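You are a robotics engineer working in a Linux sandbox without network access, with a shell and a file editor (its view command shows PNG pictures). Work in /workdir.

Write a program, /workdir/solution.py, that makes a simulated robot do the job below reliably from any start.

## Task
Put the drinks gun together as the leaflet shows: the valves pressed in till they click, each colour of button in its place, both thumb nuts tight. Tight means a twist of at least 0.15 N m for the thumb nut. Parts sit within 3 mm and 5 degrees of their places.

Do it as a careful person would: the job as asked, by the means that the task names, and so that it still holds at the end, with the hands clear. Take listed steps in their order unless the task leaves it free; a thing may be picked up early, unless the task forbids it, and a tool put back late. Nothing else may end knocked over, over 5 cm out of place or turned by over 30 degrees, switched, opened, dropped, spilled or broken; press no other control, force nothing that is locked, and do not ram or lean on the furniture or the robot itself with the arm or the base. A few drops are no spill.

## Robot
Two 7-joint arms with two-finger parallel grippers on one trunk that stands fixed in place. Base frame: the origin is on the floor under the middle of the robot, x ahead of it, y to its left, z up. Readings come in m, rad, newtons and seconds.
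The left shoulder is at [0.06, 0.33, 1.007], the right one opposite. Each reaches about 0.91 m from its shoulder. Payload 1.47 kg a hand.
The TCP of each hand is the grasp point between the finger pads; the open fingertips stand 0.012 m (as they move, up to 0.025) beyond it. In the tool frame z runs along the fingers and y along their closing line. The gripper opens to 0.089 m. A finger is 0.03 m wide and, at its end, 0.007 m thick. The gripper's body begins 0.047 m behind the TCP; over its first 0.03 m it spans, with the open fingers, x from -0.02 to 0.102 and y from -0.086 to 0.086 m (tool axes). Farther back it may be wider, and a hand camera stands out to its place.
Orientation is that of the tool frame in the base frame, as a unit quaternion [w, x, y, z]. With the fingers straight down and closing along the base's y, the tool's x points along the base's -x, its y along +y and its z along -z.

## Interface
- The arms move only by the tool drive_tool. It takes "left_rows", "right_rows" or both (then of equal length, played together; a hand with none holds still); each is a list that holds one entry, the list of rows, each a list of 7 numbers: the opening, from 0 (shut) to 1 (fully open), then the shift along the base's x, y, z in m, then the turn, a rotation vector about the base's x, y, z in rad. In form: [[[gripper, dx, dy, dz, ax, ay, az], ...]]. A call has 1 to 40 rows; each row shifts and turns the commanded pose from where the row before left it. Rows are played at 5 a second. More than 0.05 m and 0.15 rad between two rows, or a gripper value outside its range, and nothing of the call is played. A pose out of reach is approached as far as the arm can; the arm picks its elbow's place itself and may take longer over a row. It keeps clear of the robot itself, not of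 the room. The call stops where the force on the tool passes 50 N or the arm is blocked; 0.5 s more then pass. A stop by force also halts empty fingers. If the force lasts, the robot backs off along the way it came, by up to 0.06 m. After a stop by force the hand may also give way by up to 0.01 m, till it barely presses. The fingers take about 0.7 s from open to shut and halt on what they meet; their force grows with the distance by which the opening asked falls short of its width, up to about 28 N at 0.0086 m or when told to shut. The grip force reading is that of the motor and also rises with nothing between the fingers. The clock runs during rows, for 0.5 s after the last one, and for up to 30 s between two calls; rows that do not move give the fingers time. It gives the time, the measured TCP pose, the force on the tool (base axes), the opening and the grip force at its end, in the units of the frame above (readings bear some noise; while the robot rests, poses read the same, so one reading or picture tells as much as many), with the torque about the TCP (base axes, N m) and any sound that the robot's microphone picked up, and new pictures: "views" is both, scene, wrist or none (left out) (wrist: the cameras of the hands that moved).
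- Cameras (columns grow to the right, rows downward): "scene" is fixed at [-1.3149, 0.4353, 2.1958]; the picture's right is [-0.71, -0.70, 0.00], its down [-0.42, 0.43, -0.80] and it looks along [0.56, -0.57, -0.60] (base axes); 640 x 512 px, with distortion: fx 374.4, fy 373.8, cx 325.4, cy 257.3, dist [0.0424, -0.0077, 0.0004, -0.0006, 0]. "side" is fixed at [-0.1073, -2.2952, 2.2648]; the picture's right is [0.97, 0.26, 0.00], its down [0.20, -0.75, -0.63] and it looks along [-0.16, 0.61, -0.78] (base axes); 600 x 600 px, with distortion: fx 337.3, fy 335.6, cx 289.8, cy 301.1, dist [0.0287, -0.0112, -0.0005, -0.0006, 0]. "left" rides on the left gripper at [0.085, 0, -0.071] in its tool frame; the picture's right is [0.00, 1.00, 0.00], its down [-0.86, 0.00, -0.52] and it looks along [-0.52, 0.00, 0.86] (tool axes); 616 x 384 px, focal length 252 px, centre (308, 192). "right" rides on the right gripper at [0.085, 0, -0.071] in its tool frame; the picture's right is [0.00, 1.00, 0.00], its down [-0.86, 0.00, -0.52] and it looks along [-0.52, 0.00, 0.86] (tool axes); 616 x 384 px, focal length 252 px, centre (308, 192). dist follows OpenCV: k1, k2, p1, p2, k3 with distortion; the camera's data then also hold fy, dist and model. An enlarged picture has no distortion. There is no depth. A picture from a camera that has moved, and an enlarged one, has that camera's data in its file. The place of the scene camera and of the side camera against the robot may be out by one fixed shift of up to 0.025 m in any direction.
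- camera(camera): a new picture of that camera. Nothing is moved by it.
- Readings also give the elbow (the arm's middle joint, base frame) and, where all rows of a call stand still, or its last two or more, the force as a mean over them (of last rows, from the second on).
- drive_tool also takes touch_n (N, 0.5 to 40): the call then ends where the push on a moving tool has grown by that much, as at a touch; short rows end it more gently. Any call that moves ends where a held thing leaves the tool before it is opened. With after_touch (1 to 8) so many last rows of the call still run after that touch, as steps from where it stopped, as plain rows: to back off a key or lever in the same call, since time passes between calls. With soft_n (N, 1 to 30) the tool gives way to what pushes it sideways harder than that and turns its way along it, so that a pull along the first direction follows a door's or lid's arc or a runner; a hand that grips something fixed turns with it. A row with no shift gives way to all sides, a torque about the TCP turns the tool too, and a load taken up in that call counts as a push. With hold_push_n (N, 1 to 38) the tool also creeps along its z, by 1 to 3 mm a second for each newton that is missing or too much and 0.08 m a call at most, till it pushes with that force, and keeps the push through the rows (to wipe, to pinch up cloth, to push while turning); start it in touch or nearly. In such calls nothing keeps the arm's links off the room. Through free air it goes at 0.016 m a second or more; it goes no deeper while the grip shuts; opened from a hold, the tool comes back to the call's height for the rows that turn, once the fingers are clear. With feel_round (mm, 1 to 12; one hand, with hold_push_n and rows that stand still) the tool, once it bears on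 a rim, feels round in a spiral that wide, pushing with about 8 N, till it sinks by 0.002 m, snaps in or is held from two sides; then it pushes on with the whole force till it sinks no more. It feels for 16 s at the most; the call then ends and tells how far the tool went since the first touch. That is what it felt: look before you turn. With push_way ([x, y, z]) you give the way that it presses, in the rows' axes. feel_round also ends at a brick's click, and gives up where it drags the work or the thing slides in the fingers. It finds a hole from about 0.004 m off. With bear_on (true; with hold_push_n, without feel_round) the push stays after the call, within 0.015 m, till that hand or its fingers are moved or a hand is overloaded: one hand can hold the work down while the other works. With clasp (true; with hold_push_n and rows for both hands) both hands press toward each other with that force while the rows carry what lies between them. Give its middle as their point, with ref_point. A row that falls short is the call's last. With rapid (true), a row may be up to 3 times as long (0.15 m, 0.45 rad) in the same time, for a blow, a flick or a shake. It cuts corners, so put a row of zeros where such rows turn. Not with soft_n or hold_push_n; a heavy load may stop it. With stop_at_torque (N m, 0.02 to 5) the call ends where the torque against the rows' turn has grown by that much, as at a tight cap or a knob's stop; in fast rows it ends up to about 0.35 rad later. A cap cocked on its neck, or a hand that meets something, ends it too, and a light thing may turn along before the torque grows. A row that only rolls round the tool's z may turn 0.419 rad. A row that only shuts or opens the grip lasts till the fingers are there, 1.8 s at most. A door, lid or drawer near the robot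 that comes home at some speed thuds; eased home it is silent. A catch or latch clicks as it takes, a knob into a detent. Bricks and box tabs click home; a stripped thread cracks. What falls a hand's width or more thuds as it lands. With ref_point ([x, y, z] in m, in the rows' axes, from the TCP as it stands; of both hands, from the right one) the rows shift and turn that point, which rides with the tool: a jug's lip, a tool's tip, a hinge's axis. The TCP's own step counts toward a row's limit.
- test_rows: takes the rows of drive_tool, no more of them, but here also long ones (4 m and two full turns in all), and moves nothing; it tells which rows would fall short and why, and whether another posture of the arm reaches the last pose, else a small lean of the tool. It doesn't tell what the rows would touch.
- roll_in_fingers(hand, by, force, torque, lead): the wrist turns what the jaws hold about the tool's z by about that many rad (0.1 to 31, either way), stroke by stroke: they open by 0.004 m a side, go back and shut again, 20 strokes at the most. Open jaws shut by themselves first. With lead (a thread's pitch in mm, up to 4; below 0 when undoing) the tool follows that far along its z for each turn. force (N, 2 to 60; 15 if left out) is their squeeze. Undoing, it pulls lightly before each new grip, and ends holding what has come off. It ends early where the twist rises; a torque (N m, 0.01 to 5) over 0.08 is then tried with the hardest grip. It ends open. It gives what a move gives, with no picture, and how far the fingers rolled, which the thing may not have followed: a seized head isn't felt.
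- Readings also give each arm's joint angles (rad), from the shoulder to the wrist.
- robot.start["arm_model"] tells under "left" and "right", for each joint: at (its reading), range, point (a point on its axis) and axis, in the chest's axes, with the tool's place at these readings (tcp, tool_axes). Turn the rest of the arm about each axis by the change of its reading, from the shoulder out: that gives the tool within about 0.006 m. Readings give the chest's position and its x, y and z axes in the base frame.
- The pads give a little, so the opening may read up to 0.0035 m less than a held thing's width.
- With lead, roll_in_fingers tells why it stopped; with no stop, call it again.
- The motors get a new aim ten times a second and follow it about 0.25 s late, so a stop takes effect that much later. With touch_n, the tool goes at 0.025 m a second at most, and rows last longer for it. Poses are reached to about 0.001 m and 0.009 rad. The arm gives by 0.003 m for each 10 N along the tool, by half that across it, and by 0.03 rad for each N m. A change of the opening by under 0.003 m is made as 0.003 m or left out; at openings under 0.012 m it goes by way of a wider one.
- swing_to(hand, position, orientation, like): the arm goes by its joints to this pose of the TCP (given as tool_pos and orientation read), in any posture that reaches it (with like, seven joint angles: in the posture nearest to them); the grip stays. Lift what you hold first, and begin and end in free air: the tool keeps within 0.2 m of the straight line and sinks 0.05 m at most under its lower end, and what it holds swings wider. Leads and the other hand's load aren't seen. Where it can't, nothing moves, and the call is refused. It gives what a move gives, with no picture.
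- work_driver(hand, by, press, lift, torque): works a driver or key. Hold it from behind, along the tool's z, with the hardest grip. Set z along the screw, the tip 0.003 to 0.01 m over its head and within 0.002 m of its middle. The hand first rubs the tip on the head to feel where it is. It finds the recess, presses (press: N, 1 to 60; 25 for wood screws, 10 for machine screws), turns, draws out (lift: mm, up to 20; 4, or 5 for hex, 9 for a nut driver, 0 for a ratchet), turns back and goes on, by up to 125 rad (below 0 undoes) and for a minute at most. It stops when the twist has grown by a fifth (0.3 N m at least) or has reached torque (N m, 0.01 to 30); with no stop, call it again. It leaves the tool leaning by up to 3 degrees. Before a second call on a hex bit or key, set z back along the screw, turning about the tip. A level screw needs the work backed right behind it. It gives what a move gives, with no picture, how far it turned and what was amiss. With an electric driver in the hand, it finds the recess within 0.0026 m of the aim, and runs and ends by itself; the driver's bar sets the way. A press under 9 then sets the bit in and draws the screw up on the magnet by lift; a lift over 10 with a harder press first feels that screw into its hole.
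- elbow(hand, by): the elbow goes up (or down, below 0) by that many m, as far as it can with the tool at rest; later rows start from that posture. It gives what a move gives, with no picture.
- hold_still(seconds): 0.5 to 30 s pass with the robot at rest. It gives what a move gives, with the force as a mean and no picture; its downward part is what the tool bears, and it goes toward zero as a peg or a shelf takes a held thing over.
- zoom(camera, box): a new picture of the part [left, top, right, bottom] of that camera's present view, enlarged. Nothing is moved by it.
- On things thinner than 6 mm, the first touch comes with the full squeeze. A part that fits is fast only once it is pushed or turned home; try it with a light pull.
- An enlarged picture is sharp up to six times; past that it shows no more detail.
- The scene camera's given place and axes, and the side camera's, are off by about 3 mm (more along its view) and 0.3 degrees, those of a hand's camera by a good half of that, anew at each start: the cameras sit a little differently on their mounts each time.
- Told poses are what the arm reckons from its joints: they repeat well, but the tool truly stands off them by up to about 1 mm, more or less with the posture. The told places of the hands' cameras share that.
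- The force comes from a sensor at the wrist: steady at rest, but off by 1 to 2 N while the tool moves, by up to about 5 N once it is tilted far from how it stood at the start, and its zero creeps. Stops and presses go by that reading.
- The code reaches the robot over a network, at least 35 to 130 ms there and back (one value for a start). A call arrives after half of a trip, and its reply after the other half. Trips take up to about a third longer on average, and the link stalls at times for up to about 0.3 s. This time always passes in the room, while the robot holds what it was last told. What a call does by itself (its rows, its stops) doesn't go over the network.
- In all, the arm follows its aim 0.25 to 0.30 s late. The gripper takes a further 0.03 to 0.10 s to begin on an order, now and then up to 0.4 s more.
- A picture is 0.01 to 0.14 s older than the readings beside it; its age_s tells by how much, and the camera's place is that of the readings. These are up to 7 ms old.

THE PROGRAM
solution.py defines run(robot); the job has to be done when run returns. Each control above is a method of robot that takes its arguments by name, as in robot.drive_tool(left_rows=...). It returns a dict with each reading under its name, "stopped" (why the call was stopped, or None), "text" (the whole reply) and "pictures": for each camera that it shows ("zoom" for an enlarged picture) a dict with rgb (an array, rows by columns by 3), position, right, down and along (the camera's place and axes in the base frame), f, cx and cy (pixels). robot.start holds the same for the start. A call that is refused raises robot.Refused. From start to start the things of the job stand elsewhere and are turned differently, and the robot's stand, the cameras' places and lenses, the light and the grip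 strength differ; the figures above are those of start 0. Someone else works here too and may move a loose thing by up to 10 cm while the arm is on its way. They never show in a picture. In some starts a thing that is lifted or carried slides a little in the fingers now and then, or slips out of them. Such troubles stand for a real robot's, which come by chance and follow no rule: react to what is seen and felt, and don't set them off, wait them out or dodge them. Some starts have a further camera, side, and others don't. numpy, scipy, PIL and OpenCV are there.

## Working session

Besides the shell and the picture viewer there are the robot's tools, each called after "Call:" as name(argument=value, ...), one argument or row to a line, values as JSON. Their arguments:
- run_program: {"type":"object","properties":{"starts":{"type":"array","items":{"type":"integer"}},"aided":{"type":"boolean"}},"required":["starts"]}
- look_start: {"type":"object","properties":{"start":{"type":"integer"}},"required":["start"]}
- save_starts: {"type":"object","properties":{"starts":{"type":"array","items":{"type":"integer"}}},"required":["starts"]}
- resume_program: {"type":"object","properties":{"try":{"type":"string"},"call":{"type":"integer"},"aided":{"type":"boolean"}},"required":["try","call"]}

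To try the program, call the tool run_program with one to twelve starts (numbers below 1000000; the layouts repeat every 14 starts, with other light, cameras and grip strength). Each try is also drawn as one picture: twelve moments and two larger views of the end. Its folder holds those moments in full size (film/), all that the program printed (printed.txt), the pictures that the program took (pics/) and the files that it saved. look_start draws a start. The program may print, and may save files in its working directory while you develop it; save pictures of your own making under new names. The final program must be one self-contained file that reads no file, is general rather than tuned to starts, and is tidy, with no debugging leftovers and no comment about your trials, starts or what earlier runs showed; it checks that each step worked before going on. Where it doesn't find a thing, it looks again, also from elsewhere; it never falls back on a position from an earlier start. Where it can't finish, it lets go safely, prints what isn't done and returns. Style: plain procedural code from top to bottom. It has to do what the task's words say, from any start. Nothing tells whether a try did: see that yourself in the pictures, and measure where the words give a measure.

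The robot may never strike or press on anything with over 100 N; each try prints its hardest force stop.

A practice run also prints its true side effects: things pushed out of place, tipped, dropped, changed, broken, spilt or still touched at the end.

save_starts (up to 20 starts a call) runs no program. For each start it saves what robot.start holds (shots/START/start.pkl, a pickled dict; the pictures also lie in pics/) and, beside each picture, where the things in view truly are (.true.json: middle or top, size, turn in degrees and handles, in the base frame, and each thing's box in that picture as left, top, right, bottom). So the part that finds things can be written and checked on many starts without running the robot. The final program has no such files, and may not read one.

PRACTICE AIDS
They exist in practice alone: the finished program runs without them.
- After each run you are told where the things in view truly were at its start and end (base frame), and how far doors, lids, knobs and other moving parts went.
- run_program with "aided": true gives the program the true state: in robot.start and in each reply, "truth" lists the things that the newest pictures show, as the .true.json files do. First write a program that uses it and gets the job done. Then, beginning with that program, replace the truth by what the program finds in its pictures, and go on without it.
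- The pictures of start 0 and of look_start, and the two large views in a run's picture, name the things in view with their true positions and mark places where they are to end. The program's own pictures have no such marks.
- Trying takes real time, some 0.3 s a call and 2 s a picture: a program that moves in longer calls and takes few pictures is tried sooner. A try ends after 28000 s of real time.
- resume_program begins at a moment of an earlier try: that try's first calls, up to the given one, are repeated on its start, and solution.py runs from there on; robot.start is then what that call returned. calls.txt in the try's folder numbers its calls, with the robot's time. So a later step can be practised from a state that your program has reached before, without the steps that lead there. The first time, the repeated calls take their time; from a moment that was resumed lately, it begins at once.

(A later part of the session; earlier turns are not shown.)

Call:
run_program(
  starts=[28,29,30,31,32,33,34,35,36,37,38,39],
  aided=false,
)

```text
start 28: the program ran to its end; ended at 795 s after 552 calls; force stops 0; side effects: none; picture: runs/026_start28/film.png
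truly, at the start (base frame, m): red button middle [0.535, -0.042, 0.738], turned -108.0 degrees; yellow button middle [0.514, -0.13, 0.738], turned -64.0 degrees; green button middle [0.626, -0.137, 0.738], turned -82.0 degrees; orange button middle [0.672, -0.19, 0.738], turned -81.0 degrees; white button middle [0.63, -0.049, 0.738], turned -108.0 degrees; blue button middle [0.564, -0.119, 0.738], turned -62.0 degrees; retainer plate middle [0.774, 0.139, 0.744], turned -87.0 degrees; face plate middle [0.744, -0.095, 0.747], turned -112.0 degrees; valve cartridge middle [0.568, 0.19, 0.749], turned -107.0 degrees; valve cartridge middle [0.556, 0.15, 0.749], turned -107.0 degrees; valve cartridge middle [0.544, 0.11, 0.749], turned -107.0 degrees; valve cartridge middle [0.609, 0.178, 0.749], turned -107.0 degrees; valve cartridge middle [0.597, 0.138, 0.749], turned -107.0 degrees; valve cartridge middle [0.584, 0.098, 0.749], turned -107.0 degrees; thumb nut middle [0.68, 0.097, 0.741], turned -66.0 degrees; thumb nut middle [0.716, -0.183, 0.741], turned -116.0 degrees
truly, at the end (base frame, m): red button middle [0.78, 0.027, 0.819], turned -92.0 degrees; yellow button middle [0.78, 0.002, 0.82], turned -90.0 degrees; green button middle [0.755, 0.028, 0.82], turned -96.0 degrees; orange button middle [0.754, 0.003, 0.82], turned -96.0 degrees; white button middle [0.73, 0.028, 0.82], turned -168.0 degrees; blue button middle [0.73, 0.003, 0.82], turned -93.0 degrees; retainer plate middle [0.755, 0.015, 0.806], turned -90.0 degrees; face plate middle [0.755, 0.015, 0.814], turned -90.0 degrees; valve cartridge middle [0.78, 0.027, 0.804], turned -107.0 degrees; valve cartridge middle [0.78, 0.002, 0.804], turned -121.0 degrees; valve cartridge middle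 [0.755, 0.002, 0.804], turned -122.0 degrees; valve cartridge middle [0.73, 0.027, 0.804], turned -108.0 degrees; valve cartridge middle [0.73, 0.002, 0.804], turned -123.0 degrees; thumb nut middle [0.806, 0.014, 0.83], turned -95.0 degrees; thumb nut middle [0.704, 0.015, 0.83], turned -118.0 degrees; shipping label middle [0.698, 0.355, 0.805], turned -90.0 degrees
The drinks gun is put together.

start 29: the program ran to its end; ended at 786 s after 576 calls; force stops 0; side effects: none; picture: runs/026_start29/film.png
truly, at the start (base frame, m): red button middle [0.705, -0.169, 0.738], turned -97.0 degrees; yellow button middle [0.527, -0.107, 0.738], turned -92.0 degrees; green button middle [0.517, -0.002, 0.738], turned -107.0 degrees; orange button middle [0.578, -0.195, 0.738], turned -115.0 degrees; white button middle [0.619, -0.088, 0.738], turned -60.0 degrees; blue button middle [0.564, -0.144, 0.738], turned -98.0 degrees; retainer plate middle [0.688, 0.116, 0.744], turned -80.0 degrees; face plate middle [0.734, -0.084, 0.747], turned -90.0 degrees; valve cartridge middle [0.542, 0.187, 0.749], turned -97.0 degrees; valve cartridge middle [0.537, 0.145, 0.749], turned -97.0 degrees; valve cartridge middle [0.532, 0.104, 0.749], turned -97.0 degrees; valve cartridge middle [0.583, 0.182, 0.749], turned -97.0 degrees; valve cartridge middle [0.579, 0.141, 0.749], turned -97.0 degrees; valve cartridge middle [0.574, 0.099, 0.749], turned -97.0 degrees; thumb nut middle [0.791, 0.103, 0.741], turned -96.0 degrees; thumb nut middle [0.78, -0.159, 0.741], turned -109.0 degrees
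truly, at the end (base frame, m): red button middle [0.78, 0.027, 0.82], turned -98.0 degrees; yellow button middle [0.78, 0.002, 0.82], turned -98.0 degrees; green button middle [0.755, 0.027, 0.82], turned -85.0 degrees; orange button middle [0.754, 0.002, 0.82], turned -106.0 degrees; white button middle [0.729, 0.027, 0.82], turned -98.0 degrees; blue button middle [0.729, 0.003, 0.82], turned -91.0 degrees; retainer plate middle [0.755, 0.015, 0.806], turned -90.0 degrees; face plate middle [0.755, 0.015, 0.814], turned -91.0 degrees; valve cartridge middle [0.78, 0.027, 0.804], turned -98.0 degrees; valve cartridge middle [0.755, 0.002, 0.804], turned 175.0 degrees; valve cartridge middle [0.73, 0.002, 0.804], turned -113.0 degrees; valve cartridge middle [0.73, 0.027, 0.804], turned -96.0 degrees; thumb nut middle [0.806, 0.014, 0.83], turned -115.0 degrees; thumb nut middle [0.704, 0.015, 0.83], turned -112.0 degrees; shipping label middle [0.698, 0.355, 0.805], turned -90.0 degrees; valve rack middle [0.558, 0.144, 0.737], turned -97.0 degrees
valve: it is not in its place
The drinks gun is put together.

start 30: the program ran to its end; ended at 675 s after 491 calls; force stops 1, the hardest at 50 N; side effects: none; picture: runs/026_start30/film.png
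truly, at the start (base frame, m): red button middle [0.649, -0.148, 0.738], turned -98.0 degrees; yellow button middle [0.566, -0.196, 0.738], turned -73.0 degrees; green button middle [0.606, -0.048, 0.738], turned -119.0 degrees; orange button middle [0.554, -0.078, 0.738], turned -68.0 degrees; white button middle [0.638, -0.108, 0.738], turned -73.0 degrees; blue button middle [0.697, -0.11, 0.738], turned -84.0 degrees; retainer plate middle [0.719, 0.118, 0.744], turned -88.0 degrees; face plate middle [0.792, -0.116, 0.747], turned -91.0 degrees; valve cartridge middle [0.528, 0.203, 0.749], turned -63.0 degrees; valve cartridge middle [0.547, 0.166, 0.749], turned -63.0 degrees; valve cartridge middle [0.566, 0.129, 0.749], turned -63.0 degrees; valve cartridge middle [0.565, 0.222, 0.749], turned -63.0 degrees; valve cartridge middle [0.584, 0.185, 0.749], turned -63.0 degrees; valve cartridge middle [0.603, 0.148, 0.749], turned -63.0 degrees; thumb nut middle [0.685, 0.235, 0.741], turned -69.0 degrees; thumb nut middle [0.811, -0.186, 0.741], turned -57.0 degrees
truly, at the end (base frame, m): red button middle [0.78, 0.027, 0.82], turned -88.0 degrees; yellow button middle [0.78, 0.002, 0.819], turned -92.0 degrees; green button middle [0.756, 0.027, 0.819], turned -164.0 degrees; orange button middle [0.755, 0.002, 0.819], turned -94.0 degrees; white button middle [0.731, 0.027, 0.819], turned -90.0 degrees; blue button middle [0.731, 0.002, 0.819], turned -90.0 degrees; retainer plate middle [0.755, 0.015, 0.806], turned -91.0 degrees; face plate middle [0.755, 0.014, 0.814], turned -91.0 degrees; valve cartridge middle [0.78, 0.027, 0.804], turned -64.0 degrees; valve cartridge middle [0.78, 0.002, 0.803], turned -78.0 degrees; valve cartridge middle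 [0.73, 0.027, 0.803], turned -62.0 degrees; valve cartridge middle [0.755, 0.027, 0.803], turned -63.0 degrees; valve cartridge middle [0.755, 0.002, 0.803], turned -78.0 degrees; valve cartridge middle [0.73, 0.002, 0.803], turned -78.0 degrees; thumb nut middle [0.806, 0.014, 0.83], turned -102.0 degrees; thumb nut middle [0.704, 0.015, 0.83], turned -44.0 degrees
The drinks gun is put together.

start 31: the program ran to its end; ended at 783 s after 546 calls; force stops 0; side effects: none; picture: runs/026_start31/film.png
truly, at the start (base frame, m): red button middle [0.583, -0.043, 0.738], turned -66.0 degrees; yellow button middle [0.51, -0.148, 0.738], turned -100.0 degrees; green button middle [0.653, -0.144, 0.738], turned -87.0 degrees; orange button middle [0.55, -0.12, 0.738], turned -106.0 degrees; white button middle [0.673, -0.041, 0.738], turned -73.0 degrees; blue button middle [0.601, -0.137, 0.738], turned -106.0 degrees; retainer plate middle [0.783, 0.126, 0.744], turned -82.0 degrees; face plate middle [0.772, -0.093, 0.747], turned -98.0 degrees; valve cartridge middle [0.626, 0.238, 0.749], turned -88.0 degrees; valve cartridge middle [0.628, 0.196, 0.749], turned -88.0 degrees; valve cartridge middle [0.629, 0.154, 0.749], turned -88.0 degrees; valve cartridge middle [0.668, 0.239, 0.749], turned -88.0 degrees; valve cartridge middle [0.67, 0.198, 0.749], turned -88.0 degrees; valve cartridge middle [0.671, 0.156, 0.749], turned -88.0 degrees; thumb nut middle [0.77, 0.232, 0.741], turned -78.0 degrees; thumb nut middle [0.7, -0.177, 0.741], turned -79.0 degrees
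truly, at the end (base frame, m): red button middle [0.78, 0.027, 0.819], turned -88.0 degrees; yellow button middle [0.78, 0.002, 0.819], turned -93.0 degrees; green button middle [0.755, 0.027, 0.819], turned -85.0 degrees; orange button middle [0.755, 0.002, 0.819], turned -99.0 degrees; white button middle [0.73, 0.027, 0.819], turned -86.0 degrees; blue button middle [0.73, 0.002, 0.819], turned -92.0 degrees; retainer plate middle [0.755, 0.015, 0.806], turned -90.0 degrees; face plate middle [0.755, 0.014, 0.814], turned -90.0 degrees; valve cartridge middle [0.755, 0.002, 0.803], turned -103.0 degrees; valve cartridge middle [0.78, 0.002, 0.803], turned -103.0 degrees; valve cartridge middle [0.78, 0.027, 0.803], turned -88.0 degrees; valve cartridge middle [0.73, 0.002, 0.803], turned -118.0 degrees; valve cartridge middle [0.73, 0.027, 0.803], turned -88.0 degrees; valve cartridge middle [0.755, 0.027, 0.803], turned -88.0 degrees; thumb nut middle [0.806, 0.014, 0.83], turned -137.0 degrees; thumb nut middle [0.704, 0.015, 0.83], turned -83.0 degrees
The drinks gun is put together.

start 32: the program ran to its end; ended at 1165 s after 789 calls; force stops 0; side effects: none; picture: runs/026_start32/film.png
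truly, at the start (base frame, m): red button middle [0.675, -0.129, 0.738], turned -101.0 degrees; yellow button middle [0.591, -0.173, 0.738], turned -111.0 degrees; green button middle [0.683, -0.07, 0.738], turned -80.0 degrees; orange button middle [0.526, -0.086, 0.738], turned -100.0 degrees; white button middle [0.625, -0.057, 0.738], turned -117.0 degrees; blue button middle [0.655, -0.174, 0.738], turned -74.0 degrees; retainer plate middle [0.755, 0.132, 0.744], turned -87.0 degrees; face plate middle [0.782, -0.103, 0.747], turned -74.0 degrees; valve cartridge middle [0.592, 0.214, 0.749], turned -85.0 degrees; valve cartridge middle [0.595, 0.172, 0.749], turned -85.0 degrees; valve cartridge middle [0.598, 0.13, 0.749], turned -85.0 degrees; valve cartridge middle [0.633, 0.217, 0.749], turned -85.0 degrees; valve cartridge middle [0.637, 0.175, 0.749], turned -85.0 degrees; valve cartridge middle [0.64, 0.133, 0.749], turned -85.0 degrees; thumb nut middle [0.748, 0.214, 0.741], turned -94.0 degrees; thumb nut middle [0.77, -0.194, 0.741], turned -82.0 degrees
truly, at the end (base frame, m): red button middle [0.779, 0.027, 0.819], turned -87.0 degrees; yellow button middle [0.779, 0.002, 0.819], turned -91.0 degrees; green button middle [0.754, 0.026, 0.819], turned -80.0 degrees; orange button middle [0.754, 0.002, 0.819], turned -100.0 degrees; white button middle [0.729, 0.027, 0.82], turned -88.0 degrees; blue button middle [0.729, 0.002, 0.819], turned -91.0 degrees; retainer plate middle [0.754, 0.015, 0.806], turned -90.0 degrees; face plate middle [0.754, 0.014, 0.814], turned -90.0 degrees; valve cartridge middle [0.78, 0.027, 0.803], turned -101.0 degrees; valve cartridge middle [0.78, 0.002, 0.803], turned -100.0 degrees; valve cartridge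 middle [0.755, 0.027, 0.803], turned -87.0 degrees; valve cartridge middle [0.754, 0.002, 0.803], turned -116.0 degrees; valve cartridge middle [0.73, 0.027, 0.804], turned -86.0 degrees; valve cartridge middle [0.73, 0.002, 0.803], turned -101.0 degrees; thumb nut middle [0.748, 0.214, 0.741], turned -94.0 degrees; thumb nut middle [0.77, -0.194, 0.741], turned -82.0 degrees
face plate: it does not lie flat on its seat
face plate: the part slipped out of the fingers
face plate: it does not lie flat on its seat
face plate: it does not lie flat on its seat
face plate: it does not lie flat on its seat
face plate: it does not lie flat on its seat
face plate: it does not lie flat on its seat
Stopped: the face plate could not be fitted. Not done: face plate, nut, nut.

start 33: the program ran to its end; ended at 736 s after 530 calls; force stops 0; side effects: none; picture: runs/026_start33/film.png
truly, at the start (base frame, m): red button middle [0.539, -0.062, 0.738], turned -67.0 degrees; yellow button middle [0.656, -0.143, 0.738], turned -73.0 degrees; green button middle [0.589, -0.084, 0.738], turned -102.0 degrees; orange button middle [0.524, -0.146, 0.738], turned -122.0 degrees; white button middle [0.651, -0.094, 0.738], turned -73.0 degrees; blue button middle [0.7, -0.04, 0.738], turned -95.0 degrees; retainer plate middle [0.718, 0.123, 0.744], turned -103.0 degrees; face plate middle [0.746, -0.113, 0.747], turned -90.0 degrees; valve cartridge middle [0.569, 0.199, 0.749], turned -102.0 degrees; valve cartridge middle [0.56, 0.158, 0.749], turned -102.0 degrees; valve cartridge middle [0.551, 0.116, 0.749], turned -102.0 degrees; valve cartridge middle [0.61, 0.19, 0.749], turned -102.0 degrees; valve cartridge middle [0.601, 0.149, 0.749], turned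 -102.0 degrees; valve cartridge middle [0.592, 0.108, 0.749], turned -102.0 degrees; thumb nut middle [0.749, 0.207, 0.741], turned -89.0 degrees; thumb nut middle [0.705, -0.186, 0.741], turned -100.0 degrees
truly, at the end (base frame, m): red button middle [0.78, 0.027, 0.82], turned -83.0 degrees; yellow button middle [0.779, 0.003, 0.82], turned -92.0 degrees; green button middle [0.754, 0.027, 0.82], turned -94.0 degrees; orange button middle [0.754, 0.003, 0.819], turned -96.0 degrees; white button middle [0.729, 0.028, 0.82], turned -83.0 degrees; blue button middle [0.729, 0.003, 0.819], turned -93.0 degrees; retainer plate middle [0.755, 0.015, 0.806], turned -91.0 degrees; face plate middle [0.754, 0.015, 0.814], turned -91.0 degrees; valve cartridge middle [0.78, 0.027, 0.804], turned -118.0 degrees; valve cartridge middle [0.78, 0.002, 0.804], turned -118.0 degrees; valve cartridge middle [0.755, 0.002, 0.803], turned -133.0 degrees; valve cartridge middle [0.73, 0.027, 0.804], turned -103.0 degrees; valve cartridge middle [0.73, 0.002, 0.803], turned -118.0 degrees; thumb nut middle [0.806, 0.014, 0.83], turned -120.0 degrees; thumb nut middle [0.704, 0.015, 0.83], turned -108.0 degrees; shipping label middle [0.698, 0.355, 0.805], turned -90.0 degrees
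The drinks gun is put together.

start 34: the program ran to its end; ended at 684 s after 490 calls; force stops 0; side effects: none; picture: runs/026_start34/film.png
truly, at the start (base frame, m): red button middle [0.54, -0.076, 0.738], turned -81.0 degrees; yellow button middle [0.562, -0.189, 0.738], turned -56.0 degrees; green button middle [0.586, -0.093, 0.738], turned -77.0 degrees; orange button middle [0.632, -0.189, 0.738], turned -69.0 degrees; white button middle [0.652, -0.096, 0.738], turned -73.0 degrees; blue button middle [0.578, -0.131, 0.738], turned -92.0 degrees; retainer plate middle [0.694, 0.118, 0.744], turned -75.0 degrees; face plate middle [0.759, -0.097, 0.747], turned -89.0 degrees; valve cartridge middle [0.522, 0.196, 0.749], turned -81.0 degrees; valve cartridge middle [0.528, 0.155, 0.749], turned -81.0 degrees; valve cartridge middle [0.535, 0.113, 0.749], turned -81.0 degrees; valve cartridge middle [0.563, 0.203, 0.749], turned -81.0 degrees; valve cartridge middle [0.57, 0.162, 0.749], turned -81.0 degrees; valve cartridge middle [0.577, 0.12, 0.749], turned -81.0 degrees; thumb nut middle [0.665, 0.206, 0.741], turned -120.0 degrees; thumb nut middle [0.756, -0.167, 0.741], turned -109.0 degrees
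truly, at the end (base frame, m): red button middle [0.78, 0.028, 0.819], turned -95.0 degrees; yellow button middle [0.78, 0.003, 0.819], turned -87.0 degrees; green button middle [0.755, 0.028, 0.819], turned -85.0 degrees; orange button middle [0.755, 0.003, 0.82], turned -92.0 degrees; white button middle [0.73, 0.028, 0.819], turned -88.0 degrees; blue button middle [0.73, 0.003, 0.819], turned -90.0 degrees; retainer plate middle [0.755, 0.015, 0.806], turned -91.0 degrees; face plate middle [0.755, 0.015, 0.814], turned -91.0 degrees; valve cartridge middle [0.755, 0.003, 0.804], turned -112.0 degrees; valve cartridge middle [0.78, 0.002, 0.803], turned -111.0 degrees; valve cartridge middle [0.78, 0.027, 0.803], turned -81.0 degrees; valve cartridge middle [0.73, 0.003, 0.803], turned -113.0 degrees; valve cartridge middle [0.73, 0.028, 0.803], turned -80.0 degrees; valve cartridge middle [0.755, 0.028, 0.803], turned -81.0 degrees; thumb nut middle [0.806, 0.015, 0.83], turned -152.0 degrees; thumb nut middle [0.704, 0.015, 0.83], turned -111.0 degrees
The drinks gun is put together.

start 35: the program ran to its end; ended at 722 s after 520 calls; force stops 0; side effects: none; picture: runs/026_start35/film.png
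truly, at the start (base frame, m): red button middle [0.637, -0.132, 0.738], turned -81.0 degrees; yellow button middle [0.549, -0.162, 0.738], turned -79.0 degrees; green button middle [0.583, -0.056, 0.738], turned -95.0 degrees; orange button middle [0.754, -0.199, 0.738], turned -108.0 degrees; white button middle [0.633, -0.068, 0.738], turned -96.0 degrees; blue button middle [0.62, -0.191, 0.738], turned -101.0 degrees; retainer plate middle [0.777, 0.129, 0.744], turned -87.0 degrees; face plate middle [0.742, -0.1, 0.747], turned -101.0 degrees; valve cartridge middle [0.618, 0.251, 0.749], turned -90.0 degrees; valve cartridge middle [0.618, 0.209, 0.749], turned -90.0 degrees; valve cartridge middle [0.618, 0.167, 0.749], turned -90.0 degrees; valve cartridge middle [0.66, 0.251, 0.749], turned -90.0 degrees; valve cartridge middle [0.66, 0.209, 0.749], turned -90.0 degrees; valve cartridge middle [0.66, 0.167, 0.749], turned -90.0 degrees; thumb nut middle [0.66, 0.091, 0.741], turned -124.0 degrees; thumb nut middle [0.703, -0.185, 0.741], turned -124.0 degrees
truly, at the end (base frame, m): red button middle [0.78, 0.027, 0.819], turned -94.0 degrees; yellow button middle [0.779, 0.002, 0.819], turned -99.0 degrees; green button middle [0.755, 0.027, 0.819], turned -91.0 degrees; orange button middle [0.754, 0.003, 0.819], turned -84.0 degrees; white button middle [0.73, 0.027, 0.819], turned -95.0 degrees; blue button middle [0.73, 0.003, 0.819], turned -93.0 degrees; retainer plate middle [0.755, 0.015, 0.806], turned -91.0 degrees; face plate middle [0.755, 0.015, 0.814], turned -90.0 degrees; valve cartridge middle [0.755, 0.002, 0.803], turned -121.0 degrees; valve cartridge middle [0.78, 0.002, 0.803], turned -106.0 degrees; valve cartridge middle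 [0.78, 0.027, 0.803], turned -91.0 degrees; valve cartridge middle [0.73, 0.002, 0.803], turned -90.0 degrees; valve cartridge middle [0.73, 0.027, 0.803], turned -91.0 degrees; valve cartridge middle [0.755, 0.027, 0.803], turned -91.0 degrees; thumb nut middle [0.806, 0.014, 0.83], turned -123.0 degrees; thumb nut middle [0.704, 0.015, 0.83], turned -127.0 degrees
The drinks gun is put together.

start 36: the program ran to its end; ended at 795 s after 561 calls; force stops 0; side effects: none; picture: runs/026_start36/film.png
truly, at the start (base frame, m): red button middle [0.689, -0.184, 0.738], turned -68.0 degrees; yellow button middle [0.543, -0.092, 0.738], turned -108.0 degrees; green button middle [0.668, -0.146, 0.738], turned -92.0 degrees; orange button middle [0.607, -0.175, 0.738], turned -98.0 degrees; white button middle [0.631, -0.053, 0.738], turned -95.0 degrees; blue button middle [0.641, -0.102, 0.738], turned -97.0 degrees; retainer plate middle [0.761, 0.114, 0.744], turned -78.0 degrees; face plate middle [0.778, -0.088, 0.747], turned -74.0 degrees; valve cartridge middle [0.577, 0.226, 0.749], turned -75.0 degrees; valve cartridge middle [0.588, 0.185, 0.749], turned -75.0 degrees; valve cartridge middle [0.599, 0.145, 0.749], turned -75.0 degrees; valve cartridge middle [0.618, 0.237, 0.749], turned -75.0 degrees; valve cartridge middle [0.629, 0.196, 0.749], turned -75.0 degrees; valve cartridge middle [0.64, 0.156, 0.749], turned -75.0 degrees; thumb nut middle [0.711, 0.193, 0.741], turned -101.0 degrees; thumb nut middle [0.729, -0.162, 0.741], turned -92.0 degrees
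truly, at the end (base frame, m): red button middle [0.78, 0.027, 0.82], turned -89.0 degrees; yellow button middle [0.78, 0.002, 0.82], turned -96.0 degrees; green button middle [0.756, 0.027, 0.819], turned -94.0 degrees; orange button middle [0.755, 0.003, 0.819], turned -101.0 degrees; white button middle [0.73, 0.028, 0.82], turned -93.0 degrees; blue button middle [0.73, 0.003, 0.819], turned -97.0 degrees; retainer plate middle [0.755, 0.015, 0.806], turned -91.0 degrees; face plate middle [0.755, 0.015, 0.814], turned -91.0 degrees; valve cartridge middle [0.78, 0.027, 0.804], turned -104.0 degrees; valve cartridge middle [0.78, 0.002, 0.804], turned -90.0 degrees; valve cartridge middle [0.755, 0.002, 0.803], turned -91.0 degrees; valve cartridge middle [0.755, 0.027, 0.803], turned -105.0 degrees; valve cartridge middle [0.73, 0.027, 0.804], turned -76.0 degrees; valve cartridge middle [0.73, 0.002, 0.803], turned -90.0 degrees; thumb nut middle [0.806, 0.014, 0.83], turned -131.0 degrees; thumb nut middle [0.704, 0.015, 0.83], turned -93.0 degrees
retainer: the part slipped out of the fingers
The drinks gun is put together.

start 37: the program ran to its end; ended at 774 s after 522 calls; force stops 0; side effects: none; picture: runs/026_start37/film.png
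truly, at the start (base frame, m): red button middle [0.649, -0.138, 0.738], turned -91.0 degrees; yellow button middle [0.547, -0.164, 0.738], turned -112.0 degrees; green button middle [0.534, -0.077, 0.738], turned -86.0 degrees; orange button middle [0.615, -0.19, 0.738], turned -101.0 degrees; white button middle [0.623, -0.059, 0.738], turned -113.0 degrees; blue button middle [0.583, -0.086, 0.738], turned -94.0 degrees; retainer plate middle [0.766, 0.135, 0.744], turned -101.0 degrees; face plate middle [0.754, -0.097, 0.747], turned -85.0 degrees; valve cartridge middle [0.614, 0.207, 0.749], turned -115.0 degrees; valve cartridge middle [0.597, 0.169, 0.749], turned -115.0 degrees; valve cartridge middle [0.579, 0.131, 0.749], turned -115.0 degrees; valve cartridge middle [0.652, 0.19, 0.749], turned -115.0 degrees; valve cartridge middle [0.635, 0.151, 0.749], turned -115.0 degrees; valve cartridge middle [0.617, 0.113, 0.749], turned -115.0 degrees; thumb nut middle [0.758, 0.212, 0.741], turned -121.0 degrees; thumb nut middle [0.686, -0.189, 0.741], turned -81.0 degrees
truly, at the end (base frame, m): red button middle [0.78, 0.027, 0.82], turned -87.0 degrees; yellow button middle [0.779, 0.002, 0.82], turned -99.0 degrees; green button middle [0.754, 0.027, 0.82], turned -92.0 degrees; orange button middle [0.754, 0.003, 0.82], turned -109.0 degrees; white button middle [0.73, 0.028, 0.82], turned -89.0 degrees; blue button middle [0.729, 0.003, 0.82], turned -98.0 degrees; retainer plate middle [0.755, 0.014, 0.806], turned -90.0 degrees; face plate middle [0.754, 0.015, 0.814], turned -91.0 degrees; valve cartridge middle [0.755, 0.027, 0.804], turned -115.0 degrees; valve cartridge middle [0.78, 0.002, 0.804], turned -128.0 degrees; valve cartridge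 middle [0.78, 0.027, 0.804], turned -115.0 degrees; valve cartridge middle [0.73, 0.002, 0.804], turned -149.0 degrees; valve cartridge middle [0.73, 0.027, 0.804], turned -116.0 degrees; valve cartridge middle [0.755, 0.002, 0.804], turned -128.0 degrees; thumb nut middle [0.806, 0.014, 0.83], turned -156.0 degrees; thumb nut middle [0.704, 0.015, 0.83], turned -84.0 degrees
The drinks gun is put together.

start 38: the program ran to its end; ended at 786 s after 539 calls; force stops 0; side effects: none; picture: runs/026_start38/film.png
truly, at the start (base frame, m): red button middle [0.636, -0.136, 0.738], turned -111.0 degrees; yellow button middle [0.51, -0.053, 0.738], turned -83.0 degrees; green button middle [0.602, -0.043, 0.738], turned -57.0 degrees; orange button middle [0.529, -0.159, 0.738], turned -63.0 degrees; white button middle [0.644, -0.076, 0.738], turned -103.0 degrees; blue button middle [0.677, -0.201, 0.738], turned -90.0 degrees; retainer plate middle [0.774, 0.114, 0.744], turned -92.0 degrees; face plate middle [0.759, -0.087, 0.747], turned -101.0 degrees; valve cartridge middle [0.614, 0.179, 0.749], turned -82.0 degrees; valve cartridge middle [0.62, 0.137, 0.749], turned -82.0 degrees; valve cartridge middle [0.626, 0.095, 0.749], turned -82.0 degrees; valve cartridge middle [0.656, 0.184, 0.749], turned -82.0 degrees; valve cartridge middle [0.662, 0.143, 0.749], turned -82.0 degrees; valve cartridge middle [0.668, 0.101, 0.749], turned -82.0 degrees; thumb nut middle [0.767, 0.243, 0.741], turned -88.0 degrees; thumb nut middle [0.723, -0.191, 0.741], turned -85.0 degrees
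truly, at the end (base frame, m): red button middle [0.78, 0.027, 0.819], turned -87.0 degrees; yellow button middle [0.78, 0.003, 0.819], turned -103.0 degrees; green button middle [0.755, 0.028, 0.819], turned -92.0 degrees; orange button middle [0.755, 0.003, 0.819], turned -101.0 degrees; white button middle [0.73, 0.028, 0.819], turned -85.0 degrees; blue button middle [0.73, 0.003, 0.819], turned -101.0 degrees; retainer plate middle [0.755, 0.015, 0.806], turned -91.0 degrees; face plate middle [0.755, 0.015, 0.814], turned -91.0 degrees; valve cartridge middle [0.755, 0.003, 0.803], turned -96.0 degrees; valve cartridge middle [0.78, 0.002, 0.803], turned -97.0 degrees; valve cartridge middle [0.78, 0.027, 0.803], turned -52.0 degrees; valve cartridge middle [0.73, 0.003, 0.803], turned -96.0 degrees; valve cartridge middle [0.73, 0.028, 0.803], turned -82.0 degrees; valve cartridge middle [0.755, 0.027, 0.803], turned -67.0 degrees; thumb nut middle [0.806, 0.015, 0.83], turned -164.0 degrees; thumb nut middle [0.704, 0.015, 0.83], turned -88.0 degrees
The drinks gun is put together.

start 39: the program ran to its end; ended at 957 s after 753 calls; force stops 0; side effects: none; picture: runs/026_start39/film.png
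truly, at the start (base frame, m): red button middle [0.552, -0.097, 0.738], turned -79.0 degrees; yellow button middle [0.526, -0.17, 0.738], turned -94.0 degrees; green button middle [0.518, 0.027, 0.738], turned -111.0 degrees; orange button middle [0.631, -0.196, 0.738], turned -66.0 degrees; white button middle [0.628, -0.053, 0.738], turned -95.0 degrees; blue button middle [0.586, -0.146, 0.738], turned -118.0 degrees; retainer plate middle [0.782, 0.118, 0.744], turned -77.0 degrees; face plate middle [0.756, -0.102, 0.747], turned -74.0 degrees; valve cartridge middle [0.577, 0.22, 0.749], turned -115.0 degrees; valve cartridge middle [0.559, 0.182, 0.749], turned -115.0 degrees; valve cartridge middle [0.541, 0.144, 0.749], turned -115.0 degrees; valve cartridge middle [0.615, 0.202, 0.749], turned -115.0 degrees; valve cartridge middle [0.597, 0.164, 0.749], turned -115.0 degrees; valve cartridge middle [0.579, 0.126, 0.749], turned -115.0 degrees; thumb nut middle [0.677, 0.113, 0.741], turned -98.0 degrees; thumb nut middle [0.725, -0.192, 0.741], turned -99.0 degrees
truly, at the end (base frame, m): red button middle [0.78, 0.028, 0.819], turned -85.0 degrees; yellow button middle [0.779, 0.002, 0.819], turned -92.0 degrees; green button middle [0.755, 0.028, 0.819], turned -90.0 degrees; orange button middle [0.755, 0.003, 0.819], turned -95.0 degrees; white button middle [0.73, 0.028, 0.819], turned -92.0 degrees; blue button middle [0.73, 0.003, 0.819], turned -95.0 degrees; retainer plate middle [0.755, 0.015, 0.806], turned -91.0 degrees; face plate middle [0.755, 0.015, 0.814], turned -91.0 degrees; valve cartridge middle [0.73, 0.028, 0.803], turned -132.0 degrees; valve cartridge middle [0.755, 0.028, 0.803], turned -130.0 degrees; valve cartridge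 middle [0.78, 0.027, 0.803], turned -115.0 degrees; valve cartridge middle [0.73, 0.003, 0.803], turned -130.0 degrees; valve cartridge middle [0.755, 0.002, 0.803], turned -130.0 degrees; valve cartridge middle [0.78, 0.002, 0.803], turned -130.0 degrees; thumb nut middle [0.806, 0.015, 0.83], turned -100.0 degrees; thumb nut middle [0.704, 0.015, 0.83], turned -88.0 degrees
orange button: the part slipped out of the fingers
orange button: it is nowhere to be seen
orange button: it is nowhere to be seen
orange button: it is nowhere to be seen
orange button: it is nowhere to be seen
The drinks gun is put together.
```

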